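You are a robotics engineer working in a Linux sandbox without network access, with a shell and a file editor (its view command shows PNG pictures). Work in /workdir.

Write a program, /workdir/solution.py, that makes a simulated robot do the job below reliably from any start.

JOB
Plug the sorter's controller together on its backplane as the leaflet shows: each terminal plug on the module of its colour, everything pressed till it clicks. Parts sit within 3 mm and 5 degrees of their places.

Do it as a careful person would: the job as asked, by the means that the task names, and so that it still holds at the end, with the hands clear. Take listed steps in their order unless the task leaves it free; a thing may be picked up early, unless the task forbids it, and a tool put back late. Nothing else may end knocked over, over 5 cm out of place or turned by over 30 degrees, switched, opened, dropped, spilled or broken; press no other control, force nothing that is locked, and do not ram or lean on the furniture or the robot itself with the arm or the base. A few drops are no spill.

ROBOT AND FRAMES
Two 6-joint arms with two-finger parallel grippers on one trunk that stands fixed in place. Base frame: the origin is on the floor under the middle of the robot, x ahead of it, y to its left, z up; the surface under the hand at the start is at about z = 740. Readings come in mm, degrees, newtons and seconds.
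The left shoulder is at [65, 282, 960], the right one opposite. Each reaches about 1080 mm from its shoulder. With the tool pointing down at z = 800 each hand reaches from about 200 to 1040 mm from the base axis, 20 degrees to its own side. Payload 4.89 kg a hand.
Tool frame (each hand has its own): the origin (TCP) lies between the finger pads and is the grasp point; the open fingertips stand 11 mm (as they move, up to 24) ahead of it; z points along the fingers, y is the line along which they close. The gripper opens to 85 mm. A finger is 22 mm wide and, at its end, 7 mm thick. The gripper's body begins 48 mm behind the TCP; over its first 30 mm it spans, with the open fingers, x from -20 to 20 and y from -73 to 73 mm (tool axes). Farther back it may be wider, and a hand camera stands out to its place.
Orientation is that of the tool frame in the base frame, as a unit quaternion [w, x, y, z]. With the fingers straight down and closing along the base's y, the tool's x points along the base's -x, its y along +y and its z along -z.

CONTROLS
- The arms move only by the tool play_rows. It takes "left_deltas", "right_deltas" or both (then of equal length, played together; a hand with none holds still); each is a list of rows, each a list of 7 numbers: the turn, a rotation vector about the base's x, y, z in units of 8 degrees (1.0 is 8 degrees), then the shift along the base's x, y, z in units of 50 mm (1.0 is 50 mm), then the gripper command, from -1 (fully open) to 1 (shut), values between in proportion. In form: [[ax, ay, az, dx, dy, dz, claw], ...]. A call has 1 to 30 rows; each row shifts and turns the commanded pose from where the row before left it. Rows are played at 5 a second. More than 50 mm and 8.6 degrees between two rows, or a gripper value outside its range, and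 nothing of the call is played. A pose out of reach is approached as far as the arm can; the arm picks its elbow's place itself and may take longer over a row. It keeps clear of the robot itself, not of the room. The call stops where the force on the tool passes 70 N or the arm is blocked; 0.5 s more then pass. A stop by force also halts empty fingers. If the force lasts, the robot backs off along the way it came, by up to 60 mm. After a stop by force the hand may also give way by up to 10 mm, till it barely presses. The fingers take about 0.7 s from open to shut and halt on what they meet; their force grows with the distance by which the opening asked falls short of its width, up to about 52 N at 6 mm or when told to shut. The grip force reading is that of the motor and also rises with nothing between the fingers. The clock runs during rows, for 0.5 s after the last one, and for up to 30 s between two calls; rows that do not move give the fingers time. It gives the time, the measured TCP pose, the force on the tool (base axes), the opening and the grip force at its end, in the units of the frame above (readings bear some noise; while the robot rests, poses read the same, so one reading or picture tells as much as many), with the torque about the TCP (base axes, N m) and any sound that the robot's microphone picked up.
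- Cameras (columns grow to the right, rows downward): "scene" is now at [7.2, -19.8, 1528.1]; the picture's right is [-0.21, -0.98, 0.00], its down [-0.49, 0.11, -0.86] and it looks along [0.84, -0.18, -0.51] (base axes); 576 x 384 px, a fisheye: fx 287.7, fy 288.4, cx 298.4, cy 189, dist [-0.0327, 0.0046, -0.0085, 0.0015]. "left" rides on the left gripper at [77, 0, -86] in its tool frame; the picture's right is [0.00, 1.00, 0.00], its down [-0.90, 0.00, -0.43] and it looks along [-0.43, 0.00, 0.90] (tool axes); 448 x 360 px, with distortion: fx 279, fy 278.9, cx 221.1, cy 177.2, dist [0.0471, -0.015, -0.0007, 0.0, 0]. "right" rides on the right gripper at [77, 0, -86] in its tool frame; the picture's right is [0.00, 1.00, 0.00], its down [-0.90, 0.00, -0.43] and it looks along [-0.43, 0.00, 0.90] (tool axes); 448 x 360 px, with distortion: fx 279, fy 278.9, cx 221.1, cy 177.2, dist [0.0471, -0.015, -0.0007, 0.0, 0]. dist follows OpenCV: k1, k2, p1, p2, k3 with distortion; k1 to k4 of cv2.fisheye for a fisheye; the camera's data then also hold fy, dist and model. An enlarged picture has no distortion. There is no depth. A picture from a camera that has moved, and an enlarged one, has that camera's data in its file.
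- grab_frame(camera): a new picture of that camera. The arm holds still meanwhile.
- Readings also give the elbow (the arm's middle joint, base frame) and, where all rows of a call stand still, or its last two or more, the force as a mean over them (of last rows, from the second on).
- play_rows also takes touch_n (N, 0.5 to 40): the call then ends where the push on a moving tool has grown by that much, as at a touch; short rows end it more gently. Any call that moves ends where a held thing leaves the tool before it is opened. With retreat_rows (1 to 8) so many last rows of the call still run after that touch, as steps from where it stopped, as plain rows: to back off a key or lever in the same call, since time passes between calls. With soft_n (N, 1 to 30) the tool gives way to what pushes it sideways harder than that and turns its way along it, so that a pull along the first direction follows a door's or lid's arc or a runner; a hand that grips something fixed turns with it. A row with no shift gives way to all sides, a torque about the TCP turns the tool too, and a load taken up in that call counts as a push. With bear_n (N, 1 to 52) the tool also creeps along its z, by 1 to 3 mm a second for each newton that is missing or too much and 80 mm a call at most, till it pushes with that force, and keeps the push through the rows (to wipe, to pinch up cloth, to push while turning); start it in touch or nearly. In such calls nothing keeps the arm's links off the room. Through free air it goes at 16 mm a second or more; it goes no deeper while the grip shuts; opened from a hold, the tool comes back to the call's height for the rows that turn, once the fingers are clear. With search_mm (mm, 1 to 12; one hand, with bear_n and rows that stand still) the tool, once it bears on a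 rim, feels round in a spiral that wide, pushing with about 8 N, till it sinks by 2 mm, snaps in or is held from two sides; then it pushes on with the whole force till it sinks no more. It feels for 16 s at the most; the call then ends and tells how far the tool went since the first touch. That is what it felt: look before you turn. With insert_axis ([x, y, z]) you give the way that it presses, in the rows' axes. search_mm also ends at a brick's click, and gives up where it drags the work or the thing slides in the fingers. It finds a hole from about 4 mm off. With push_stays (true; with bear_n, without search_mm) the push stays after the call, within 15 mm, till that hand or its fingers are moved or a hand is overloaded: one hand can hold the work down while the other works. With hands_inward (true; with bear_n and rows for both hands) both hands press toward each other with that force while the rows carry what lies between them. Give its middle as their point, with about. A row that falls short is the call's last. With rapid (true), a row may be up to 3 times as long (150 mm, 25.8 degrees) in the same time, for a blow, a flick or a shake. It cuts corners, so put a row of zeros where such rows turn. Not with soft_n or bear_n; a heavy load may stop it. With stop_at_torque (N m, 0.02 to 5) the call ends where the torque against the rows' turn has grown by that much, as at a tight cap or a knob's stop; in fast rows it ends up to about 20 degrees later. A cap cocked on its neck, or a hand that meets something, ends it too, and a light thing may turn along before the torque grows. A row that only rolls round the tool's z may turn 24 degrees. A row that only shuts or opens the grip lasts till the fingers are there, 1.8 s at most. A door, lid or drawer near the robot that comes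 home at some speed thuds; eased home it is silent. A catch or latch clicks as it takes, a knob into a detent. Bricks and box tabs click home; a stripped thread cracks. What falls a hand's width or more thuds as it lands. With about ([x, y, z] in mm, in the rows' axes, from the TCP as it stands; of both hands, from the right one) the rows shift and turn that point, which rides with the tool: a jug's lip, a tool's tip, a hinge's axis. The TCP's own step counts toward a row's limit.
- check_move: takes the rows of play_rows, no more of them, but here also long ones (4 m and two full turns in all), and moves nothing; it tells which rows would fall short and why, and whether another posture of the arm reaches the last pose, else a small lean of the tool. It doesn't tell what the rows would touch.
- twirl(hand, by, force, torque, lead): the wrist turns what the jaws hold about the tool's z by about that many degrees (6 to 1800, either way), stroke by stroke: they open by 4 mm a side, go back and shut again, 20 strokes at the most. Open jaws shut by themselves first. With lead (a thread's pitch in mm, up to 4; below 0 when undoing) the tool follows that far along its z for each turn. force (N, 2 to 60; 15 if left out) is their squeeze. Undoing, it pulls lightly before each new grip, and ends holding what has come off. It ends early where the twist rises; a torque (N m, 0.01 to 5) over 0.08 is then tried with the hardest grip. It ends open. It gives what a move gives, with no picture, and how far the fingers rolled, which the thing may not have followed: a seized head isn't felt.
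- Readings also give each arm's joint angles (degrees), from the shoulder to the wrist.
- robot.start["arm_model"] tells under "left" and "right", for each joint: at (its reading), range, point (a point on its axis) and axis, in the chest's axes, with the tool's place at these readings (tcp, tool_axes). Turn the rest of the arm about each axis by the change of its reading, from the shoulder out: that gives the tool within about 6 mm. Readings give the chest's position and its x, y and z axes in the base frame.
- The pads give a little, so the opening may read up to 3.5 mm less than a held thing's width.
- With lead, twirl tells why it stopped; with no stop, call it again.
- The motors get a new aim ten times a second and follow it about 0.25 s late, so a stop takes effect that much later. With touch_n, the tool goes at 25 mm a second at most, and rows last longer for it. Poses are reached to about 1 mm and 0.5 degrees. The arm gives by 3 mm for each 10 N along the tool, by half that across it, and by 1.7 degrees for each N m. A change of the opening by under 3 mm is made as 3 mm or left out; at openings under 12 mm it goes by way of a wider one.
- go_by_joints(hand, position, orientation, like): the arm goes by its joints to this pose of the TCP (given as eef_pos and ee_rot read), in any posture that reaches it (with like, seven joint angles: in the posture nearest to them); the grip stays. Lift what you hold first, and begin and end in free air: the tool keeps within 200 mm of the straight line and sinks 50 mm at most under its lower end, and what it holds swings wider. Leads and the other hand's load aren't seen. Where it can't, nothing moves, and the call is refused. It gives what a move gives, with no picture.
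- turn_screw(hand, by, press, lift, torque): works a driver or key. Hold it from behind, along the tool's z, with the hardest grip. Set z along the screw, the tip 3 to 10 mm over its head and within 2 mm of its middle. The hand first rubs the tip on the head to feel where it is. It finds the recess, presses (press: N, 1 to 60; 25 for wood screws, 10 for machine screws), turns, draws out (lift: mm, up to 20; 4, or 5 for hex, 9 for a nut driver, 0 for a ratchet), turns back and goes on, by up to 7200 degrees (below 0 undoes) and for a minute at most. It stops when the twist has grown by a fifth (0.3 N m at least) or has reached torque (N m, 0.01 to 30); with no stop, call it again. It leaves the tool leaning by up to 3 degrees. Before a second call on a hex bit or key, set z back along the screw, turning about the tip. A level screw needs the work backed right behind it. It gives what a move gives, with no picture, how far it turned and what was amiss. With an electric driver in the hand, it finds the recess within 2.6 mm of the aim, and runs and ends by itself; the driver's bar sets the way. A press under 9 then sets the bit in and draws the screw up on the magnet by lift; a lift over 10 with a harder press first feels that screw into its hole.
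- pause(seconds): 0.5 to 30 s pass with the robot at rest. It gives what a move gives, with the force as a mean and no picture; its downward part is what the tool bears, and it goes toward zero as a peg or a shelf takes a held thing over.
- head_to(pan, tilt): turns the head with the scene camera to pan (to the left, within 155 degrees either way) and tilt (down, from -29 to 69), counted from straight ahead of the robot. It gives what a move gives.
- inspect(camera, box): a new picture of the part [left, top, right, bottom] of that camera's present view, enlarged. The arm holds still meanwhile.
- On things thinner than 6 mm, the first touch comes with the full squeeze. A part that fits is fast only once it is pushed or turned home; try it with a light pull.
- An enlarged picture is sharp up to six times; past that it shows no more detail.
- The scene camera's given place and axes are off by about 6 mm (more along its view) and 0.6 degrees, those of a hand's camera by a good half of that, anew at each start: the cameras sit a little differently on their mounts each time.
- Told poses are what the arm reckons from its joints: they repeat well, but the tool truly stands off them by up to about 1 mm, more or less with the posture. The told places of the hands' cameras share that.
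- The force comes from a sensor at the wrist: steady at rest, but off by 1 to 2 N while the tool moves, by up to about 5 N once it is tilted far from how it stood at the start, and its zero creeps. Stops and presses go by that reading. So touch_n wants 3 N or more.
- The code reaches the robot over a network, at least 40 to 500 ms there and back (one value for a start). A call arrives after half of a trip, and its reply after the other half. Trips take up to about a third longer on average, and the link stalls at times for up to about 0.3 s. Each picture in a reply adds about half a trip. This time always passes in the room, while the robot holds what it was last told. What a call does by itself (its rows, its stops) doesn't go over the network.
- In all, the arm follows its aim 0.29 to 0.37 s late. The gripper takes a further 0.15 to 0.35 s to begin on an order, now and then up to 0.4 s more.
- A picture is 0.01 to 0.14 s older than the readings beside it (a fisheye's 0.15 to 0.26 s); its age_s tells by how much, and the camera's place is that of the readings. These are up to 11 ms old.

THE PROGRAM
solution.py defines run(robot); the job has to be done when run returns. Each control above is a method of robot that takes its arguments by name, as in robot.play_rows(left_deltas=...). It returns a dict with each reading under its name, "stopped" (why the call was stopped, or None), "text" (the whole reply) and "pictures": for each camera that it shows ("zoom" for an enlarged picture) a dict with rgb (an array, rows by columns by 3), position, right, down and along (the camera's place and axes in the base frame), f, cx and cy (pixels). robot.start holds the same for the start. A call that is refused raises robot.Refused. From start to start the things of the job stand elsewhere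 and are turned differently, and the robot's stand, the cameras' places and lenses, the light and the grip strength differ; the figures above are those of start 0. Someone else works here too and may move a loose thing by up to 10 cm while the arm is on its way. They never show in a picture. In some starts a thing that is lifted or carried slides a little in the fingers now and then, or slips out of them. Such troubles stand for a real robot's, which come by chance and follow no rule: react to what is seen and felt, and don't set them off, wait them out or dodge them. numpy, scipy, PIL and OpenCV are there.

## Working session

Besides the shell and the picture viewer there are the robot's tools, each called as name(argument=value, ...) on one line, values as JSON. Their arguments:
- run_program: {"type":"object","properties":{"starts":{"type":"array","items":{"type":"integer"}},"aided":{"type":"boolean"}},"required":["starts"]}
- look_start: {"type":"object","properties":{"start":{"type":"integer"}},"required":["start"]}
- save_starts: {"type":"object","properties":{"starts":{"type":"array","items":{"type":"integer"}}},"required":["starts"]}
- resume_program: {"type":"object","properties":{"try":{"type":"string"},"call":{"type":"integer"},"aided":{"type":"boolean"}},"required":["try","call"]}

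Start 0 reads:
t: 0.0
left_eef_pos: [594.9, 306.6, 1047.0]
left_ee_rot: [0.0, 0.0, 1.0, 0.0]
left_force: [0.0, 0.0, 0.0]
left_wrist_torque: [0.0, 0.0, 0.0]
left_width: 85.1
left_grip_force: 0.0
left_joint angles: [-2.2, 6.6, 0.0, 97.1, 103.8, 90.0, -2.3]
left_elbow: [109.0, 414.8, 1382.0]
right_eef_pos: [649.9, -216.8, 1082.9]
right_ee_rot: [0.0, 0.0, 1.0, 0.0]
right_force: [0.0, 0.0, 0.0]
right_wrist_torque: [0.0, 0.0, 0.0]
right_width: 85.1
right_grip_force: 0.0
right_joint angles: [6.6, 16.4, 0.0, 79.9, 96.3, 90.0, 6.6]
right_elbow: [178.0, -399.1, 1368.0]
chest position: [-0.0, 0.0, 960.0]
chest axes: [[1.0, -0.0002, 0.0], [0.0002, 1.0, 0.0], [0.0, 0.0, 1.0]]
head pan, tilt: [-12.0, 30.3]
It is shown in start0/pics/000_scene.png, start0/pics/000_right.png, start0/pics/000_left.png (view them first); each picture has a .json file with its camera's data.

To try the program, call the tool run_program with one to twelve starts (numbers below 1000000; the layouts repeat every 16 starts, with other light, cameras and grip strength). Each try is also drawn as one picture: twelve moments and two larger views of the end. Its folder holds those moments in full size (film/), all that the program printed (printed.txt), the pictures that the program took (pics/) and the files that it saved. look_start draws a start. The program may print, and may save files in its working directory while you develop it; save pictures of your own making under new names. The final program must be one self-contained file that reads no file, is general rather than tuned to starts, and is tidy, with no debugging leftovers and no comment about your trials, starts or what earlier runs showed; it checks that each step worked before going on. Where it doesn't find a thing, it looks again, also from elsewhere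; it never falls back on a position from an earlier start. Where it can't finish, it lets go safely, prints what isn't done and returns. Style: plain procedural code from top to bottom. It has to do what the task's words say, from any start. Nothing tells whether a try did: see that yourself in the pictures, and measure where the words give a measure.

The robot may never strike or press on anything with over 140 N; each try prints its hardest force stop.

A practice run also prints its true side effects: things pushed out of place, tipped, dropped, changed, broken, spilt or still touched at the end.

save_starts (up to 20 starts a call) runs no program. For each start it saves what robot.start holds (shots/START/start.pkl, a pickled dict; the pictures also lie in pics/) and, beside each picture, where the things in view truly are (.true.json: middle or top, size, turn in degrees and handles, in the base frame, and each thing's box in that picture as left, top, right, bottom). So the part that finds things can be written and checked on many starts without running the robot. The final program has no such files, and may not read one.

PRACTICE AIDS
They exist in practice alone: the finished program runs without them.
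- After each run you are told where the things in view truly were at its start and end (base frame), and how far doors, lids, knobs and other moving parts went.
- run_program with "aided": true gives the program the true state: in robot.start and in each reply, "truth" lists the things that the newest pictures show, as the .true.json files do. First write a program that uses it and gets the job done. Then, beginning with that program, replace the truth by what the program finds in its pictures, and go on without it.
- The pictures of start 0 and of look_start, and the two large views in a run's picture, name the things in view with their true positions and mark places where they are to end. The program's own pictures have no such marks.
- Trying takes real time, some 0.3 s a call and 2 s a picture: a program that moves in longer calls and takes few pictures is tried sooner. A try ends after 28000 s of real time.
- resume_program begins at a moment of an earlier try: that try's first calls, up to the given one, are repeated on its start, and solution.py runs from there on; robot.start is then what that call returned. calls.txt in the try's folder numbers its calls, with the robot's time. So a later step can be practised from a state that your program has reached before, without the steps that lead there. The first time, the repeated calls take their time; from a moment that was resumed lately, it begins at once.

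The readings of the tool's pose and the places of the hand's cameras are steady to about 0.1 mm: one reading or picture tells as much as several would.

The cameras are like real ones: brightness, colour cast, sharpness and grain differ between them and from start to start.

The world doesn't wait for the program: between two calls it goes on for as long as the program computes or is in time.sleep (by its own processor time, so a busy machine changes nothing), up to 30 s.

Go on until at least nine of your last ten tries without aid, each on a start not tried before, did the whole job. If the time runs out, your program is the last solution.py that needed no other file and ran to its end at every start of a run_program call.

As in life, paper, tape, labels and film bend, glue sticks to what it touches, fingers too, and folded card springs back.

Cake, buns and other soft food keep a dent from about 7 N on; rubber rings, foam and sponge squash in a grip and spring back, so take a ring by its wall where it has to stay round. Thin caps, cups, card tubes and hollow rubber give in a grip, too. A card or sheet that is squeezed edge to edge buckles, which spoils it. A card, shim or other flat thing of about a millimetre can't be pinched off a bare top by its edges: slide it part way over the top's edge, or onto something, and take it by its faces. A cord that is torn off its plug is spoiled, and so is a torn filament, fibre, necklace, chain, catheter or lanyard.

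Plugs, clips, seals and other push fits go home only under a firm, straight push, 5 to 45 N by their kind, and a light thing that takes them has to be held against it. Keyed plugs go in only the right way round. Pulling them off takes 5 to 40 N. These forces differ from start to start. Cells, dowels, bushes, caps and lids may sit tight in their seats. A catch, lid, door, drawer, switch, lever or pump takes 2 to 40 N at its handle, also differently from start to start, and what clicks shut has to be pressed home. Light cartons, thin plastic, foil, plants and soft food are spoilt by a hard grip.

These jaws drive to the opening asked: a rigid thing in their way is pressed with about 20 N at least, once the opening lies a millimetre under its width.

```bash
cd /workdir; ls -laR . | head -50; cat start0/pics/*.json; nproc; python3 -c "import cv2, scipy, numpy; print(cv2.__version__, scipy.__version__, numpy.__version__)"
```

```text
.:
total 16
drwxr-xr-x  4 agent agent 4096 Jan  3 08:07 .
drwxr-xr-x 22 root  root  4096 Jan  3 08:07 ..
drwxr-xr-x  2 agent agent 4096 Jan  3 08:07 pics
drwxr-xr-x  3 agent agent 4096 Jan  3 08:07 start0

./pics:
total 8
drwxr-xr-x 2 agent agent 4096 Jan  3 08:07 .
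drwxr-xr-x 4 agent agent 4096 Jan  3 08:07 ..

./start0:
total 12
drwxr-xr-x 3 agent agent 4096 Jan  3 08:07 .
drwxr-xr-x 4 agent agent 4096 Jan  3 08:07 ..
drwxr-xr-x 2 agent agent 4096 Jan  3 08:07 pics

./start0/pics:
total 804
drwxr-xr-x 2 agent agent   4096 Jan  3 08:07 .
drwxr-xr-x 3 agent agent   4096 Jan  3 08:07 ..
-rw-r--r-- 1 agent agent    268 Jan  1  1970 000_left.json
-rw-r--r-- 1 agent agent 194106 Jan  1  1970 000_left.png
-rw-r--r-- 1 agent agent    269 Jan  1  1970 000_right.json
-rw-r--r-- 1 agent agent 206575 Jan  1  1970 000_right.png
-rw-r--r-- 1 agent agent    269 Jan  1  1970 000_scene.json
-rw-r--r-- 1 agent agent 394020 Jan  1  1970 000_scene.png
{"position": [517.3, 306.6, 1133.2], "right": [0.001, 1.0, -0.0001], "down": [0.9022, -0.0008, 0.4315], "along": [0.4315, -0.0005, -0.9022], "f": 279.0, "cx": 221.1, "cy": 177.2, "fy": 278.9, "dist": [0.0471, -0.015, -0.0007, 0.0, 0], "model": "radial", "age_s": 0.03}{"position": [573.2, -217.2, 1169.7], "right": [0.0004, 1.0, -0.0002], "down": [0.902, -0.0003, 0.4317], "along": [0.4317, -0.0003, -0.902], "f": 279.0, "cx": 221.1, "cy": 177.2, "fy": 278.9, "dist": [0.0471, -0.015, -0.0007, 0.0, 0], "model": "radial", "age_s": 0.043}{"position": [7.2, -19.8, 1528.1], "right": [-0.208, -0.9781, 0.0], "down": [-0.4941, 0.1051, -0.863], "along": [0.8441, -0.1795, -0.5052], "f": 287.7, "cx": 298.4, "cy": 189.0, "fy": 288.4, "dist": [-0.0327, 0.0046, -0.0085, 0.0015], "model": "fisheye", "age_s": 0.21}2
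4.12.0 1.16.1 2.3.5
```

View /workdir/start0/pics/000_scene.png

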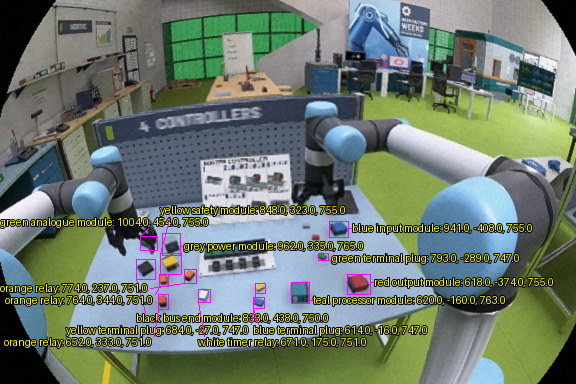

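View /workdir/start0/pics/000_right.png

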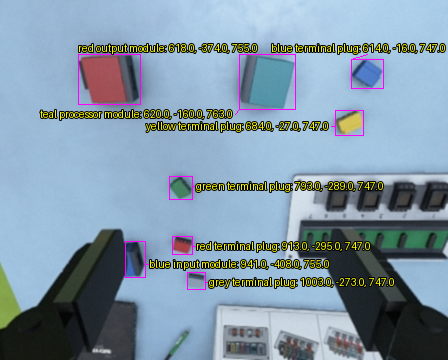

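View /workdir/start0/pics/000_left.png

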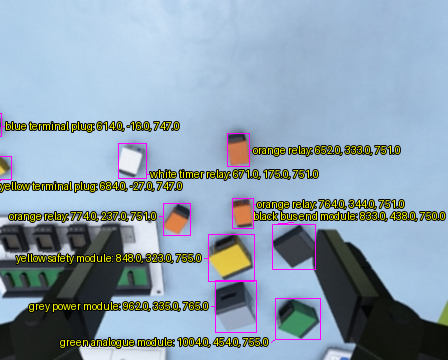

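save_starts(starts=[0,1,2,3,4,5,6,7,8,9,10,11,12,13,14,15])

```text
shots/0: start.pkl, pics/000_scene.true.json, pics/000_right.true.json, pics/000_left.true.json
shots/1: start.pkl, pics/000_scene.true.json, pics/000_right.true.json, pics/000_left.true.json
shots/2: start.pkl, pics/000_scene.true.json, pics/000_right.true.json, pics/000_left.true.json
shots/3: start.pkl, pics/000_scene.true.json, pics/000_right.true.json, pics/000_left.true.json
shots/4: start.pkl, pics/000_scene.true.json, pics/000_right.true.json, pics/000_left.true.json
shots/5: start.pkl, pics/000_scene.true.json, pics/000_right.true.json, pics/000_left.true.json
shots/6: start.pkl, pics/000_scene.true.json, pics/000_right.true.json, pics/000_left.true.json
shots/7: start.pkl, pics/000_scene.true.json, pics/000_right.true.json, pics/000_left.true.json
shots/8: start.pkl, pics/000_scene.true.json, pics/000_right.true.json, pics/000_left.true.json
shots/9: start.pkl, pics/000_scene.true.json, pics/000_right.true.json, pics/000_left.true.json
shots/10: start.pkl, pics/000_scene.true.json, pics/000_right.true.json, pics/000_left.true.json
shots/11: start.pkl, pics/000_scene.true.json, pics/000_right.true.json, pics/000_left.true.json
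shots/12: start.pkl, pics/000_scene.true.json, pics/000_right.true.json, pics/000_left.true.json
shots/13: start.pkl, pics/000_scene.true.json, pics/000_right.true.json, pics/000_left.true.json
shots/14: start.pkl, pics/000_scene.true.json, pics/000_right.true.json, pics/000_left.true.json
shots/15: start.pkl, pics/000_scene.true.json, pics/000_right.true.json, pics/000_left.true.json
```

look_start(start=1)

```text
t: 0.0
left_eef_pos: [601.5, 264.9, 1014.8]
left_ee_rot: [0.0, 0.0, 1.0, 0.0]
left_force: [0.0, 0.0, 0.0]
left_wrist_torque: [0.0, 0.0, 0.0]
left_width: 85.1
left_grip_force: 0.0
left_joint angles: [2.2, 10.1, 0.0, 98.0, 108.1, 90.0, 2.2]
left_elbow: [133.8, 410.0, 1378.0]
right_eef_pos: [581.1, -152.9, 1074.9]
right_ee_rot: [-0.001, 0.0, 1.0, 0.001]
right_force: [0.0, 0.0, 0.0]
right_wrist_torque: [0.0, 0.0, 0.0]
right_width: 85.1
right_grip_force: 0.1
right_joint angles: [13.9, 11.3, 0.0, 87.5, 98.6, 89.9, 13.9]
right_elbow: [139.0, -392.9, 1377.1]
chest position: [-0.0, -0.1, 960.0]
chest axes: [[1.0, -0.0002, 0.0], [0.0002, 1.0, 0.0], [0.0, 0.0, 1.0]]
head pan, tilt: [-4.3, 40.4]
pictures: runs/002_start1/pics/000_scene.png, runs/002_start1/pics/000_right.png, runs/002_start1/pics/000_left.png
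```

```bash
cd /workdir; cat shots/0/pics/000_scene.true.json; echo; python3 -c "
import pickle
d=pickle.load(open('shots/0/start.pkl','rb'))
for k,v in d.items():
    if k!='pictures': print(k,':',v)
for k,v in d['pictures'].items(): print(k,{a:(b if a!='rgb' else b.shape) for a,b in v.items()})
"; ls runs runs/*
```

```text
{"time_s": 0.0, "things": [{"name": "grey power module", "centre": [962.0, 335.0, 765.0], "size": [50.0, 58.0, 65.0], "yaw": 24.0, "tilt": 90, "foot_top_z": [740.0, 790.0], "box": [162, 233, 180, 255]}, {"name": "teal processor module", "centre": [620.0, -160.0, 763.0], "size": [46.0, 58.0, 58.0], "yaw": 81.0, "tilt": 90, "foot_top_z": [740.0, 786.0], "box": [291, 282, 309, 303]}, {"name": "blue input module", "centre": [941.0, -408.0, 755.0], "size": [30.0, 58.0, 65.0], "yaw": -85.0, "tilt": 90, "foot_top_z": [740.0, 770.0], "box": [329, 221, 348, 237]}, {"name": "red output module", "centre": [618.0, -374.0, 755.0], "size": [30.0, 58.0, 65.0], "yaw": -88.0, "tilt": 90, "foot_top_z": [740.0, 770.0], "box": [347, 274, 370, 294]}, {"name": "green analogue module", "centre": [1004.0, 454.0, 755.0], "size": [30.0, 58.0, 65.0], "yaw": -121.0, "tilt": 90, "foot_top_z": [740.0, 770.0], "box": [140, 236, 157, 250]}, {"name": "yellow safety module", "centre": [848.0, 323.0, 755.0], "size": [30.0, 58.0, 65.0], "yaw": -151.0, "tilt": 90, "foot_top_z": [740.0, 770.0], "box": [160, 253, 181, 274]}, {"name": "black bus end module", "centre": [833.0, 438.0, 750.0], "size": [20.0, 58.0, 58.0], "yaw": -56.0, "tilt": 90, "foot_top_z": [740.0, 760.0], "box": [136, 259, 155, 279]}, {"name": "grey terminal plug", "centre": [1003.0, -273.0, 747.0], "size": [15.0, 32.0, 24.0], "yaw": -12.0, "tilt": 90, "foot_top_z": [740.0, 755.0]}, {"name": "blue terminal plug", "centre":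 [614.0, -16.0, 747.0], "size": [15.0, 32.0, 24.0], "yaw": 150.0, "tilt": 90, "foot_top_z": [740.0, 755.0], "box": [253, 297, 264, 308]}, {"name": "red terminal plug", "centre": [913.0, -295.0, 747.0], "size": [15.0, 32.0, 24.0], "yaw": -17.0, "tilt": 90, "foot_top_z": [740.0, 755.0]}, {"name": "green terminal plug", "centre": [793.0, -289.0, 747.0], "size": [15.0, 32.0, 24.0], "yaw": -57.0, "tilt": 90, "foot_top_z": [740.0, 755.0], "box": [318, 253, 328, 260]}, {"name": "yellow terminal plug", "centre": [684.0, -27.0, 747.0], "size": [15.0, 32.0, 24.0], "yaw": 28.0, "tilt": 90, "foot_top_z": [740.0, 755.0], "box": [255, 283, 265, 293]}, {"name": "orange relay", "centre": [774.0, 237.0, 751.0], "size": [22.0, 28.0, 42.0], "yaw": 150.0, "tilt": 90, "foot_top_z": [740.0, 762.0], "box": [184, 269, 196, 283]}, {"name": "white timer relay", "centre": [671.0, 175.0, 751.0], "size": [22.0, 28.0, 42.0], "yaw": -20.0, "tilt": 90, "foot_top_z": [740.0, 762.0], "box": [198, 289, 210, 302]}, {"name": "orange relay", "centre": [764.0, 344.0, 751.0], "size": [22.0, 28.0, 42.0], "yaw": 11.0, "tilt": 90, "foot_top_z": [740.0, 762.0], "box": [159, 274, 168, 286]}, {"name": "orange relay", "centre": [652.0, 333.0, 751.0], "size": [22.0, 28.0, 42.0], "yaw": -169.0, "tilt": 90, "foot_top_z": [740.0, 762.0], "box": [158, 294, 168, 309]}]}
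stopped : None
text : t: 0.0
left_eef_pos: [594.9, 306.6, 1047.0]
left_ee_rot: [0.0, 0.0, 1.0, 0.0]
left_force: [0.0, 0.0, 0.0]
left_wrist_torque: [0.0, 0.0, 0.0]
left_width: 85.1
left_grip_force: 0.0
left_joint angles: [-2.2, 6.6, 0.0, 97.1, 103.8, 90.0, -2.3]
left_elbow: [109.0, 414.8, 1382.0]
right_eef_pos: [649.9, -216.8, 1082.9]
right_ee_rot: [0.0, 0.0, 1.0, 0.0]
right_force: [0.0, 0.0, 0.0]
right_wrist_torque: [0.0, 0.0, 0.0]
right_width: 85.1
right_grip_force: 0.0
right_joint angles: [6.6, 16.4, 0.0, 79.9, 96.3, 90.0, 6.6]
right_elbow: [178.0, -399.1, 1368.0]
chest position: [-0.0, 0.0, 960.0]
chest axes: [[1.0, -0.0002, 0.0], [0.0002, 1.0, 0.0], [0.0, 0.0, 1.0]]
head pan, tilt: [-12.0, 30.3]
t : 0.0
left_eef_pos : [594.9, 306.6, 1047.0]
left_ee_rot : [0.0, 0.0, 1.0, 0.0]
left_force : [0.0, 0.0, 0.0]
left_wrist_torque : [0.0, 0.0, 0.0]
left_width : 85.1
left_grip_force : 0.0
left_joint angles : [-2.2, 6.6, 0.0, 97.1, 103.8, 90.0, -2.3]
left_elbow : [109.0, 414.8, 1382.0]
right_eef_pos : [649.9, -216.8, 1082.9]
right_ee_rot : [0.0, 0.0, 1.0, 0.0]
right_force : [0.0, 0.0, 0.0]
right_wrist_torque : [0.0, 0.0, 0.0]
right_width : 85.1
right_grip_force : 0.0
right_joint angles : [6.6, 16.4, 0.0, 79.9, 96.3, 90.0, 6.6]
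right_elbow : [178.0, -399.1, 1368.0]
chest position : [-0.0, 0.0, 960.0]
chest axes : [[1.0, -0.0002, 0.0], [0.0002, 1.0, 0.0], [0.0, 0.0, 1.0]]
head pan, tilt : [-12.0, 30.3]
arm_model : {'left': {'at': [-2.24, 6.61, 0.0, 97.15, 103.76, 89.98, -2.27], 'range': [[-170.0, 170.0], [-95.0, 112.0], [0.0, 0.0], [2.0, 164.0], [-66.0, 273.0], [-170.0, 170.0], [-175.0, 175.0]], 'point': [[60.0, 420.0, 0.0], [65.4, 282.1, 0.0], [65.4, 282.1, 0.0], [109.2, 414.9, 422.2], [489.6, 429.8, 329.0], [494.6, 302.9, 329.0], [594.5, 306.8, 229.0]], 'axis': [[0.0, 0.0, -1.0], [-0.0391, 0.9992, 0.0], [0.0, 0.0, 0.0], [-0.0391, 0.9992, 0.0], [0.0391, -0.9992, 0.0], [0.9992, 0.0391, 0.0], [-0.0001, 0.0003, 1.0]], 'slides': [False, False, False, False, False, False, False], 'tcp': [594.5, 306.7, 86.9], 'tool_axes': [[-1.0, 0.0006, -0.0001], [0.0006, 1.0, -0.0003], [0.0001, -0.0003, -1.0]]}, 'right': {'at': [6.62, 16.39, 0.0, 79.88, 96.28, 90.03, 6.63], 'range': [[-170.0, 170.0], [-95.0, 112.0], [0.0, 0.0], [2.0, 164.0], [-66.0, 273.0], [-170.0, 170.0], [-175.0, 175.0]], 'point': [[60.0, -420.0, 0.0], [44.1, -282.9, 0.0], [44.1, -282.9, 0.0], [178.3, -399.2, 407.7], [565.4, -354.3, 364.9], [550.7, -228.1, 364.9], [650.1, -216.6, 265.0]], 'axis': [[0.0, 0.0, 1.0], [-0.1153, 0.9933, 0.0], [0.0, 0.0, 0.0], [-0.1153, 0.9933, 0.0], [0.1153, -0.9933, 0.0], [-0.9933, -0.1153, -0.0002], [0.0002, -0.0005, -1.0]], 'slides': [False, False, False, False, False, False, False], 'tcp': [650.1, -216.7, 122.9], 'tool_axes': [[-1.0, 0.0002, -0.0002], [0.0002, 1.0, -0.0005], [0.0002, -0.0005, -1.0]]}}
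scene {'position': array([   7.2,  -19.8, 1528.1]), 'right': array([-0.208 , -0.9781,  0.    ]), 'down': array([-0.4941,  0.1051, -0.863 ]), 'along': array([ 0.8441, -0.1795, -0.5052]), 'f': 287.7, 'cx': 298.4, 'cy': 189.0, 'fy': 288.4, 'dist': array([-0.0327,  0.0046, -0.0085,  0.0015]), 'model': 'fisheye', 'age_s': 0.21, 'rgb': (384, 576, 3)}
right {'position': array([ 573.2, -217.2, 1169.7]), 'right': array([ 4.e-04,  1.e+00, -2.e-04]), 'down': array([ 9.020e-01, -3.000e-04,  4.317e-01]), 'along': array([ 4.317e-01, -3.000e-04, -9.020e-01]), 'f': 279.0, 'cx': 221.1, 'cy': 177.2, 'fy': 278.9, 'dist': array([ 0.0471, -0.015 , -0.0007,  0.    ,  0.    ]), 'model': 'radial', 'age_s': 0.043, 'rgb': (360, 448, 3)}
left {'position': array([ 517.3,  306.6, 1133.2]), 'right': array([ 1.e-03,  1.e+00, -1.e-04]), 'down': array([ 9.022e-01, -8.000e-04,  4.315e-01]), 'along': array([ 4.315e-01, -5.000e-04, -9.022e-01]), 'f': 279.0, 'cx': 221.1, 'cy': 177.2, 'fy': 278.9, 'dist': array([ 0.0471, -0.015 , -0.0007,  0.    ,  0.    ]), 'model': 'radial', 'age_s': 0.03, 'rgb': (360, 448, 3)}
runs:
002_start1

runs/002_start1:
pics
```

View /workdir/runs/002_start1/pics/000_scene.png

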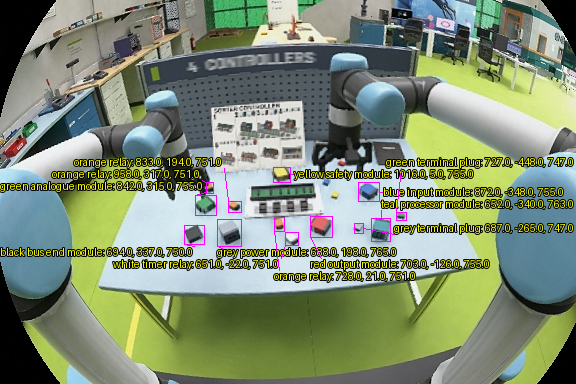

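View /workdir/shots/0/pics/000_scene.png

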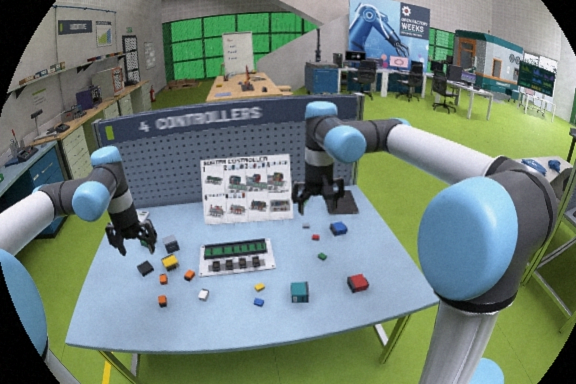

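```bash
cd /workdir; python3 -c "
import json,glob
for s in range(16):
    d={}
    for c in ['scene','left','right']:
        for t in json.load(open(f'shots/{s}/pics/000_{c}.true.json'))['things']:
            d[(t['name'],tuple(t['centre']))]=t
    print('start',s,len(d))
    for k,t in d.items(): print('  ',t['name'],t['centre'],t['size'],t['yaw'],t.get('tilt'), [x for x in t if x not in ('name','centre','size','yaw','tilt','foot_top_z','box')])
"
python3 -c "
from PIL import Image
W=Image.new('RGB',(576*3,384*3))
for i in range(9):
    W.paste(Image.open(f'/workdir/shots/{i+1}/pics/000_scene.png'),(576*(i%3),384*(i//3)))
W.save('/workdir/pics/m1.png')
"
```

```text
start 0 16
   grey power module [962.0, 335.0, 765.0] [50.0, 58.0, 65.0] 24.0 90 []
   teal processor module [620.0, -160.0, 763.0] [46.0, 58.0, 58.0] 81.0 90 []
   blue input module [941.0, -408.0, 755.0] [30.0, 58.0, 65.0] -85.0 90 []
   red output module [618.0, -374.0, 755.0] [30.0, 58.0, 65.0] -88.0 90 []
   green analogue module [1004.0, 454.0, 755.0] [30.0, 58.0, 65.0] -121.0 90 []
   yellow safety module [848.0, 323.0, 755.0] [30.0, 58.0, 65.0] -151.0 90 []
   black bus end module [833.0, 438.0, 750.0] [20.0, 58.0, 58.0] -56.0 90 []
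   grey terminal plug [1003.0, -273.0, 747.0] [15.0, 32.0, 24.0] -12.0 90 []
   blue terminal plug [614.0, -16.0, 747.0] [15.0, 32.0, 24.0] 150.0 90 []
   red terminal plug [913.0, -295.0, 747.0] [15.0, 32.0, 24.0] -17.0 90 []
   green terminal plug [793.0, -289.0, 747.0] [15.0, 32.0, 24.0] -57.0 90 []
   yellow terminal plug [684.0, -27.0, 747.0] [15.0, 32.0, 24.0] 28.0 90 []
   orange relay [774.0, 237.0, 751.0] [22.0, 28.0, 42.0] 150.0 90 []
   white timer relay [671.0, 175.0, 751.0] [22.0, 28.0, 42.0] -20.0 90 []
   orange relay [764.0, 344.0, 751.0] [22.0, 28.0, 42.0] 11.0 90 []
   orange relay [652.0, 333.0, 751.0] [22.0, 28.0, 42.0] -169.0 90 []
start 1 16
   grey power module [688.0, 198.0, 765.0] [50.0, 58.0, 65.0] 28.0 90 []
   teal processor module [652.0, -340.0, 763.0] [46.0, 58.0, 58.0] 158.0 90 []
   blue input module [872.0, -348.0, 755.0] [30.0, 58.0, 65.0] 35.0 90 []
   red output module [703.0, -126.0, 755.0] [30.0, 58.0, 65.0] 56.0 90 []
   green analogue module [842.0, 315.0, 755.0] [30.0, 58.0, 65.0] 133.0 90 []
   yellow safety module [1016.0, 5.0, 755.0] [30.0, 58.0, 65.0] 108.0 90 []
   black bus end module [694.0, 337.0, 750.0] [20.0, 58.0, 58.0] -154.0 90 []
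   grey terminal plug [687.0, -265.0, 747.0] [15.0, 32.0, 24.0] 54.0 90 []
   blue terminal plug [954.0, -187.0, 747.0] [15.0, 32.0, 24.0] 63.0 90 []
   red terminal plug [1085.0, -277.0, 747.0] [15.0, 32.0, 24.0] 136.0 90 []
   green terminal plug [727.0, -448.0, 747.0] [15.0, 32.0, 24.0] -22.0 90 []
   yellow terminal plug [868.0, -210.0, 747.0] [15.0, 32.0, 24.0] 63.0 90 []
   orange relay [958.0, 317.0, 751.0] [22.0, 28.0, 42.0] -154.0 90 []
   white timer relay [651.0, -22.0, 751.0] [22.0, 28.0, 42.0] -139.0 90 []
   orange relay [833.0, 194.0, 751.0] [22.0, 28.0, 42.0] -126.0 90 []
   orange relay [728.0, 21.0, 751.0] [22.0, 28.0, 42.0] 16.0 90 []
start 2 15
   grey power module [831.0, 158.0, 765.0] [50.0, 58.0, 65.0] -10.0 90 []
   teal processor module [715.0, -130.0, 763.0] [46.0, 58.0, 58.0] 34.0 90 []
   blue input module [917.0, -382.0, 755.0] [30.0, 58.0, 65.0] 72.0 90 []
   red output module [726.0, -316.0, 755.0] [30.0, 58.0, 65.0] -56.0 90 []
   green analogue module [1062.0, 311.0, 755.0] [30.0, 58.0, 65.0] 24.0 90 []
   yellow safety module [775.0, 376.0, 755.0] [30.0, 58.0, 65.0] 29.0 90 []
   black bus end module [821.0, 430.0, 750.0] [20.0, 58.0, 58.0] -108.0 90 []
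   grey terminal plug [826.0, -314.0, 747.0] [15.0, 32.0, 24.0] -65.0 90 []
   blue terminal plug [632.0, -383.0, 747.0] [15.0, 32.0, 24.0] 111.0 90 []
   green terminal plug [819.0, -245.0, 747.0] [15.0, 32.0, 24.0] -96.0 90 []
   yellow terminal plug [728.0, -405.0, 747.0] [15.0, 32.0, 24.0] 157.0 90 []
   orange relay [589.0, 70.0, 751.0] [22.0, 28.0, 42.0] 175.0 90 []
   white timer relay [692.0, -36.0, 751.0] [22.0, 28.0, 42.0] -57.0 90 []
   orange relay [861.0, 309.0, 751.0] [22.0, 28.0, 42.0] 154.0 90 []
   orange relay [936.0, 141.0, 751.0] [22.0, 28.0, 42.0] -119.0 90 []
start 3 15
   grey power module [788.0, 306.0, 765.0] [50.0, 58.0, 65.0] -102.0 90 []
   teal processor module [739.0, -161.0, 763.0] [46.0, 58.0, 58.0] 67.0 90 []
   blue input module [732.0, -375.0, 755.0] [30.0, 58.0, 65.0] 28.0 90 []
   red output module [678.0, 106.0, 755.0] [30.0, 58.0, 65.0] 122.0 90 []
   green analogue module [969.0, 283.0, 755.0] [30.0, 58.0, 65.0] 49.0 90 []
   yellow safety module [891.0, 587.0, 755.0] [30.0, 58.0, 65.0] 19.0 90 []
   black bus end module [950.0, 439.0, 750.0] [20.0, 58.0, 58.0] -148.0 90 []
   grey terminal plug [857.0, -72.0, 747.0] [15.0, 32.0, 24.0] 99.0 90 []
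   blue terminal plug [756.0, -82.0, 747.0] [15.0, 32.0, 24.0] 169.0 90 []
   green terminal plug [820.0, -150.0, 747.0] [15.0, 32.0, 24.0] 155.0 90 []
   yellow terminal plug [1012.0, -147.0, 747.0] [15.0, 32.0, 24.0] 114.0 90 []
   orange relay [740.0, 537.0, 751.0] [22.0, 28.0, 42.0] 33.0 90 []
   white timer relay [994.0, 18.0, 751.0] [22.0, 28.0, 42.0] 137.0 90 []
   orange relay [871.0, 288.0, 751.0] [22.0, 28.0, 42.0] -174.0 90 []
   orange relay [662.0, 275.0, 751.0] [22.0, 28.0, 42.0] -121.0 90 []
start 4 16
   grey power module [980.0, 134.0, 765.0] [50.0, 58.0, 65.0] 116.0 90 []
   teal processor module [981.0, -308.0, 763.0] [46.0, 58.0, 58.0] 68.0 90 []
   blue input module [788.0, -572.0, 755.0] [30.0, 58.0, 65.0] -176.0 90 []
   red output module [711.0, 43.0, 755.0] [30.0, 58.0, 65.0] 135.0 90 []
   green analogue module [605.0, 196.0, 755.0] [30.0, 58.0, 65.0] -47.0 90 []
   yellow safety module [885.0, 270.0, 755.0] [30.0, 58.0, 65.0] 91.0 90 []
   black bus end module [818.0, 118.0, 750.0] [20.0, 58.0, 58.0] -99.0 90 []
   grey terminal plug [1044.0, -490.0, 747.0] [15.0, 32.0, 24.0] 39.0 90 []
   blue terminal plug [812.0, -420.0, 747.0] [15.0, 32.0, 24.0] -122.0 90 []
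   red terminal plug [937.0, -438.0, 747.0] [15.0, 32.0, 24.0] -4.0 90 []
   green terminal plug [742.0, -282.0, 747.0] [15.0, 32.0, 24.0] 131.0 90 []
   yellow terminal plug [850.0, -269.0, 747.0] [15.0, 32.0, 24.0] 173.0 90 []
   orange relay [695.0, 135.0, 751.0] [22.0, 28.0, 42.0] -64.0 90 []
   white timer relay [725.0, -217.0, 751.0] [22.0, 28.0, 42.0] -12.0 90 []
   orange relay [898.0, 118.0, 751.0] [22.0, 28.0, 42.0] 162.0 90 []
   orange relay [777.0, 240.0, 751.0] [22.0, 28.0, 42.0] 119.0 90 []
start 5 16
   grey power module [852.0, 427.0, 765.0] [50.0, 58.0, 65.0] 89.0 90 []
   teal processor module [931.0, -222.0, 763.0] [46.0, 58.0, 58.0] -53.0 90 []
   blue input module [874.0, -103.0, 755.0] [30.0, 58.0, 65.0] -67.0 90 []
   red output module [732.0, -323.0, 755.0] [30.0, 58.0, 65.0] 37.0 90 []
   green analogue module [755.0, 581.0, 755.0] [30.0, 58.0, 65.0] 143.0 90 []
   yellow safety module [633.0, 228.0, 755.0] [30.0, 58.0, 65.0] -16.0 90 []
   black bus end module [993.0, 241.0, 750.0] [20.0, 58.0, 58.0] 170.0 90 []
   grey terminal plug [1012.0, 158.0, 747.0] [15.0, 32.0, 24.0] -108.0 90 []
   blue terminal plug [1015.0, -315.0, 747.0] [15.0, 32.0, 24.0] -71.0 90 []
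   red terminal plug [686.0, -208.0, 747.0] [15.0, 32.0, 24.0] 24.0 90 []
   green terminal plug [704.0, -115.0, 747.0] [15.0, 32.0, 24.0] -171.0 90 []
   yellow terminal plug [710.0, -17.0, 747.0] [15.0, 32.0, 24.0] 175.0 90 []
   orange relay [725.0, 60.0, 751.0] [22.0, 28.0, 42.0] -129.0 90 []
   white timer relay [674.0, 381.0, 751.0] [22.0, 28.0, 42.0] 101.0 90 []
   orange relay [846.0, 332.0, 751.0] [22.0, 28.0, 42.0] 0.0 90 []
   orange relay [729.0, 227.0, 751.0] [22.0, 28.0, 42.0] 120.0 90 []
start 6 16
   grey power module [653.0, 42.0, 765.0] [50.0, 58.0, 65.0] -174.0 90 []
   teal processor module [835.0, -514.0, 763.0] [46.0, 58.0, 58.0] 110.0 90 []
   blue input module [961.0, -265.0, 755.0] [30.0, 58.0, 65.0] -162.0 90 []
   red output module [949.0, -445.0, 755.0] [30.0, 58.0, 65.0] -14.0 90 []
   green analogue module [791.0, 202.0, 755.0] [30.0, 58.0, 65.0] 102.0 90 []
   yellow safety module [745.0, 344.0, 755.0] [30.0, 58.0, 65.0] 130.0 90 []
   black bus end module [929.0, 257.0, 750.0] [20.0, 58.0, 58.0] -153.0 90 []
   grey terminal plug [620.0, -243.0, 747.0] [15.0, 32.0, 24.0] 148.0 90 []
   blue terminal plug [747.0, -223.0, 747.0] [15.0, 32.0, 24.0] 60.0 90 []
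   red terminal plug [690.0, -395.0, 747.0] [15.0, 32.0, 24.0] -41.0 90 []
   green terminal plug [838.0, -345.0, 747.0] [15.0, 32.0, 24.0] -100.0 90 []
   yellow terminal plug [846.0, -283.0, 747.0] [15.0, 32.0, 24.0] 5.0 90 []
   orange relay [961.0, 149.0, 751.0] [22.0, 28.0, 42.0] -119.0 90 []
   white timer relay [721.0, 89.0, 751.0] [22.0, 28.0, 42.0] -96.0 90 []
   orange relay [854.0, 415.0, 751.0] [22.0, 28.0, 42.0] 86.0 90 []
   orange relay [988.0, 44.0, 751.0] [22.0, 28.0, 42.0] -163.0 90 []
start 7 16
   grey power module [862.0, 257.0, 765.0] [50.0, 58.0, 65.0] -123.0 90 []
   teal processor module [982.0, -201.0, 763.0] [46.0, 58.0, 58.0] 174.0 90 []
   blue input module [851.0, -382.0, 755.0] [30.0, 58.0, 65.0] 154.0 90 []
   red output module [738.0, -261.0, 755.0] [30.0, 58.0, 65.0] -175.0 90 []
   green analogue module [890.0, 141.0, 755.0] [30.0, 58.0, 65.0] -139.0 90 []
   yellow safety module [718.0, 318.0, 755.0] [30.0, 58.0, 65.0] -6.0 90 []
   black bus end module [1089.0, 199.0, 750.0] [20.0, 58.0, 58.0] -27.0 90 []
   grey terminal plug [888.0, -253.0, 747.0] [15.0, 32.0, 24.0] -14.0 90 []
   blue terminal plug [822.0, -265.0, 747.0] [15.0, 32.0, 24.0] -44.0 90 []
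   red terminal plug [711.0, -384.0, 747.0] [15.0, 32.0, 24.0] 164.0 90 []
   green terminal plug [704.0, -19.0, 747.0] [15.0, 32.0, 24.0] -14.0 90 []
   yellow terminal plug [950.0, -301.0, 747.0] [15.0, 32.0, 24.0] -152.0 90 []
   orange relay [771.0, 140.0, 751.0] [22.0, 28.0, 42.0] -62.0 90 []
   white timer relay [697.0, 129.0, 751.0] [22.0, 28.0, 42.0] 120.0 90 []
   orange relay [986.0, 307.0, 751.0] [22.0, 28.0, 42.0] 43.0 90 []
   orange relay [707.0, 64.0, 751.0] [22.0, 28.0, 42.0] 141.0 90 []
start 8 16
   grey power module [946.0, 484.0, 765.0] [50.0, 58.0, 65.0] 67.0 90 []
   teal processor module [1014.0, -91.0, 763.0] [46.0, 58.0, 58.0] 169.0 90 []
   blue input module [772.0, -116.0, 755.0] [30.0, 58.0, 65.0] 53.0 90 []
   red output module [726.0, -292.0, 755.0] [30.0, 58.0, 65.0] -153.0 90 []
   green analogue module [978.0, 346.0, 755.0] [30.0, 58.0, 65.0] -157.0 90 []
   yellow safety module [860.0, 339.0, 755.0] [30.0, 58.0, 65.0] 164.0 90 []
   black bus end module [665.0, 118.0, 750.0] [20.0, 58.0, 58.0] 176.0 90 []
   grey terminal plug [860.0, -88.0, 747.0] [15.0, 32.0, 24.0] 148.0 90 []
   blue terminal plug [823.0, -238.0, 747.0] [15.0, 32.0, 24.0] 179.0 90 []
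   red terminal plug [1030.0, -225.0, 747.0] [15.0, 32.0, 24.0] 7.0 90 []
   green terminal plug [831.0, -407.0, 747.0] [15.0, 32.0, 24.0] 99.0 90 []
   yellow terminal plug [733.0, 119.0, 747.0] [15.0, 32.0, 24.0] -9.0 90 []
   orange relay [817.0, 540.0, 751.0] [22.0, 28.0, 42.0] -11.0 90 []
   white timer relay [636.0, 201.0, 751.0] [22.0, 28.0, 42.0] -88.0 90 []
   orange relay [715.0, 240.0, 751.0] [22.0, 28.0, 42.0] -83.0 90 []
   orange relay [873.0, 630.0, 751.0] [22.0, 28.0, 42.0] 145.0 90 []
start 9 16
   grey power module [853.0, 243.0, 765.0] [50.0, 58.0, 65.0] 26.0 90 []
   teal processor module [812.0, -204.0, 763.0] [46.0, 58.0, 58.0] -2.0 90 []
   blue input module [934.0, -342.0, 755.0] [30.0, 58.0, 65.0] 78.0 90 []
   red output module [670.0, 41.0, 755.0] [30.0, 58.0, 65.0] -75.0 90 []
   green analogue module [844.0, 387.0, 755.0] [30.0, 58.0, 65.0] -17.0 90 []
   yellow safety module [736.0, 130.0, 755.0] [30.0, 58.0, 65.0] 85.0 90 []
   black bus end module [635.0, 148.0, 750.0] [20.0, 58.0, 58.0] -57.0 90 []
   grey terminal plug [725.0, -42.0, 747.0] [15.0, 32.0, 24.0] 40.0 90 []
   blue terminal plug [790.0, -430.0, 747.0] [15.0, 32.0, 24.0] 125.0 90 []
   red terminal plug [857.0, -350.0, 747.0] [15.0, 32.0, 24.0] 19.0 90 []
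   green terminal plug [996.0, -135.0, 747.0] [15.0, 32.0, 24.0] 127.0 90 []
   yellow terminal plug [725.0, -280.0, 747.0] [15.0, 32.0, 24.0] 109.0 90 []
   orange relay [702.0, 253.0, 751.0] [22.0, 28.0, 42.0] 59.0 90 []
   white timer relay [1065.0, 455.0, 751.0] [22.0, 28.0, 42.0] 173.0 90 []
   orange relay [996.0, 114.0, 751.0] [22.0, 28.0, 42.0] -6.0 90 []
   orange relay [754.0, 341.0, 751.0] [22.0, 28.0, 42.0] 167.0 90 []
start 10 16
   grey power module [737.0, 386.0, 765.0] [50.0, 58.0, 65.0] 8.0 90 []
   teal processor module [830.0, -338.0, 763.0] [46.0, 58.0, 58.0] -149.0 90 []
   blue input module [640.0, -244.0, 755.0] [30.0, 58.0, 65.0] 86.0 90 []
   red output module [969.0, -368.0, 755.0] [30.0, 58.0, 65.0] -111.0 90 []
   green analogue module [850.0, 265.0, 755.0] [30.0, 58.0, 65.0] 9.0 90 []
   yellow safety module [951.0, 363.0, 755.0] [30.0, 58.0, 65.0] -108.0 90 []
   black bus end module [646.0, 173.0, 750.0] [20.0, 58.0, 58.0] 116.0 90 []
   grey terminal plug [815.0, -552.0, 747.0] [15.0, 32.0, 24.0] 163.0 90 []
   blue terminal plug [742.0, 43.0, 747.0] [15.0, 32.0, 24.0] -166.0 90 []
   red terminal plug [765.0, -421.0, 747.0] [15.0, 32.0, 24.0] 140.0 90 []
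   green terminal plug [992.0, -258.0, 747.0] [15.0, 32.0, 24.0] -170.0 90 []
   yellow terminal plug [1074.0, -439.0, 747.0] [15.0, 32.0, 24.0] -64.0 90 []
   orange relay [749.0, 164.0, 751.0] [22.0, 28.0, 42.0] 132.0 90 []
   white timer relay [671.0, -120.0, 751.0] [22.0, 28.0, 42.0] -106.0 90 []
   orange relay [975.0, 92.0, 751.0] [22.0, 28.0, 42.0] -65.0 90 []
   orange relay [770.0, 236.0, 751.0] [22.0, 28.0, 42.0] 179.0 90 []
start 11 16
   grey power module [813.0, 191.0, 765.0] [50.0, 58.0, 65.0] -2.0 90 []
   teal processor module [992.0, -189.0, 763.0] [46.0, 58.0, 58.0] -152.0 90 []
   blue input module [752.0, -501.0, 755.0] [30.0, 58.0, 65.0] 130.0 90 []
   red output module [883.0, -435.0, 755.0] [30.0, 58.0, 65.0] 141.0 90 []
   green analogue module [877.0, 334.0, 755.0] [30.0, 58.0, 65.0] -7.0 90 []
   yellow safety module [888.0, 448.0, 755.0] [30.0, 58.0, 65.0] 71.0 90 []
   black bus end module [753.0, 379.0, 750.0] [20.0, 58.0, 58.0] 97.0 90 []
   grey terminal plug [735.0, -143.0, 747.0] [15.0, 32.0, 24.0] 26.0 90 []
   blue terminal plug [1002.0, -277.0, 747.0] [15.0, 32.0, 24.0] -171.0 90 []
   red terminal plug [801.0, -336.0, 747.0] [15.0, 32.0, 24.0] -20.0 90 []
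   green terminal plug [817.0, -231.0, 747.0] [15.0, 32.0, 24.0] -51.0 90 []
   yellow terminal plug [617.0, -364.0, 747.0] [15.0, 32.0, 24.0] 85.0 90 []
   orange relay [720.0, 72.0, 751.0] [22.0, 28.0, 42.0] -91.0 90 []
   white timer relay [695.0, -45.0, 751.0] [22.0, 28.0, 42.0] 167.0 90 []
   orange relay [740.0, 292.0, 751.0] [22.0, 28.0, 42.0] -69.0 90 []
   orange relay [968.0, 446.0, 751.0] [22.0, 28.0, 42.0] -136.0 90 []
start 12 16
   grey power module [1034.0, 321.0, 765.0] [50.0, 58.0, 65.0] -138.0 90 []
   teal processor module [848.0, -483.0, 763.0] [46.0, 58.0, 58.0] -12.0 90 []
   blue input module [873.0, -374.0, 755.0] [30.0, 58.0, 65.0] 41.0 90 []
   red output module [681.0, -310.0, 755.0] [30.0, 58.0, 65.0] -69.0 90 []
   green analogue module [876.0, 198.0, 755.0] [30.0, 58.0, 65.0] 13.0 90 []
   yellow safety module [921.0, 287.0, 755.0] [30.0, 58.0, 65.0] 80.0 90 []
   black bus end module [807.0, 336.0, 750.0] [20.0, 58.0, 58.0] -145.0 90 []
   grey terminal plug [624.0, -404.0, 747.0] [15.0, 32.0, 24.0] 2.0 90 []
   blue terminal plug [795.0, -176.0, 747.0] [15.0, 32.0, 24.0] 59.0 90 []
   red terminal plug [781.0, -519.0, 747.0] [15.0, 32.0, 24.0] -167.0 90 []
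   green terminal plug [930.0, -452.0, 747.0] [15.0, 32.0, 24.0] 26.0 90 []
   yellow terminal plug [747.0, 15.0, 747.0] [15.0, 32.0, 24.0] 65.0 90 []
   orange relay [849.0, 486.0, 751.0] [22.0, 28.0, 42.0] 33.0 90 []
   white timer relay [915.0, 437.0, 751.0] [22.0, 28.0, 42.0] -17.0 90 []
   orange relay [685.0, 159.0, 751.0] [22.0, 28.0, 42.0] 31.0 90 []
   orange relay [647.0, 278.0, 751.0] [22.0, 28.0, 42.0] 150.0 90 []
start 13 16
   grey power module [875.0, 196.0, 765.0] [50.0, 58.0, 65.0] 149.0 90 []
   teal processor module [751.0, -308.0, 763.0] [46.0, 58.0, 58.0] -99.0 90 []
   blue input module [737.0, -578.0, 755.0] [30.0, 58.0, 65.0] -54.0 90 []
   red output module [724.0, -419.0, 755.0] [30.0, 58.0, 65.0] -168.0 90 []
   green analogue module [997.0, 375.0, 755.0] [30.0, 58.0, 65.0] -9.0 90 []
   yellow safety module [742.0, 73.0, 755.0] [30.0, 58.0, 65.0] -80.0 90 []
   black bus end module [1025.0, 220.0, 750.0] [20.0, 58.0, 58.0] -166.0 90 []
   grey terminal plug [871.0, -587.0, 747.0] [15.0, 32.0, 24.0] 67.0 90 []
   blue terminal plug [840.0, -530.0, 747.0] [15.0, 32.0, 24.0] -57.0 90 []
   red terminal plug [726.0, -152.0, 747.0] [15.0, 32.0, 24.0] -158.0 90 []
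   green terminal plug [691.0, -57.0, 747.0] [15.0, 32.0, 24.0] -1.0 90 []
   yellow terminal plug [866.0, -340.0, 747.0] [15.0, 32.0, 24.0] -23.0 90 []
   orange relay [783.0, 147.0, 751.0] [22.0, 28.0, 42.0] -21.0 90 []
   white timer relay [859.0, 67.0, 751.0] [22.0, 28.0, 42.0] -169.0 90 []
   orange relay [603.0, 123.0, 751.0] [22.0, 28.0, 42.0] -4.0 90 []
   orange relay [822.0, 289.0, 751.0] [22.0, 28.0, 42.0] 173.0 90 []
start 14 16
   grey power module [942.0, 273.0, 765.0] [50.0, 58.0, 65.0] -60.0 90 []
   teal processor module [662.0, 7.0, 763.0] [46.0, 58.0, 58.0] 159.0 90 []
   blue input module [803.0, -195.0, 755.0] [30.0, 58.0, 65.0] 46.0 90 []
   red output module [1075.0, -170.0, 755.0] [30.0, 58.0, 65.0] 77.0 90 []
   green analogue module [645.0, 281.0, 755.0] [30.0, 58.0, 65.0] -12.0 90 []
   yellow safety module [912.0, 505.0, 755.0] [30.0, 58.0, 65.0] -27.0 90 []
   black bus end module [732.0, 284.0, 769.0] [20.0, 58.0, 58.0] 141.0 0 []
   grey terminal plug [722.0, -167.0, 747.0] [15.0, 32.0, 24.0] 128.0 90 []
   blue terminal plug [993.0, -17.0, 747.0] [15.0, 32.0, 24.0] -148.0 90 []
   red terminal plug [860.0, -373.0, 747.0] [15.0, 32.0, 24.0] 102.0 90 []
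   green terminal plug [937.0, -233.0, 747.0] [15.0, 32.0, 24.0] 179.0 90 []
   yellow terminal plug [987.0, -78.0, 747.0] [15.0, 32.0, 24.0] -133.0 90 []
   orange relay [873.0, 405.0, 751.0] [22.0, 28.0, 42.0] 27.0 90 []
   white timer relay [738.0, 185.0, 751.0] [22.0, 28.0, 42.0] -137.0 90 []
   orange relay [815.0, 526.0, 751.0] [22.0, 28.0, 42.0] 118.0 90 []
   orange relay [823.0, 257.0, 751.0] [22.0, 28.0, 42.0] 82.0 90 []
start 15 16
   grey power module [830.0, 449.0, 765.0] [50.0, 58.0, 65.0] -23.0 90 []
   teal processor module [888.0, -439.0, 763.0] [46.0, 58.0, 58.0] 106.0 90 []
   blue input module [891.0, -265.0, 755.0] [30.0, 58.0, 65.0] 43.0 90 []
   red output module [636.0, -247.0, 755.0] [30.0, 58.0, 65.0] 156.0 90 []
   green analogue module [973.0, 243.0, 755.0] [30.0, 58.0, 65.0] -20.0 90 []
   yellow safety module [995.0, 133.0, 755.0] [30.0, 58.0, 65.0] -56.0 90 []
   black bus end module [619.0, 131.0, 750.0] [20.0, 58.0, 58.0] -174.0 90 []
   grey terminal plug [663.0, -42.0, 747.0] [15.0, 32.0, 24.0] -77.0 90 []
   blue terminal plug [982.0, -326.0, 747.0] [15.0, 32.0, 24.0] 28.0 90 []
   red terminal plug [795.0, -171.0, 747.0] [15.0, 32.0, 24.0] -123.0 90 []
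   green terminal plug [695.0, -147.0, 747.0] [15.0, 32.0, 24.0] -117.0 90 []
   yellow terminal plug [801.0, -327.0, 747.0] [15.0, 32.0, 24.0] -180.0 90 []
   orange relay [876.0, 338.0, 751.0] [22.0, 28.0, 42.0] -132.0 90 []
   white timer relay [986.0, 50.0, 751.0] [22.0, 28.0, 42.0] -131.0 90 []
   orange relay [829.0, 208.0, 751.0] [22.0, 28.0, 42.0] -41.0 90 []
   orange relay [726.0, 97.0, 751.0] [22.0, 28.0, 42.0] -2.0 90 []
```

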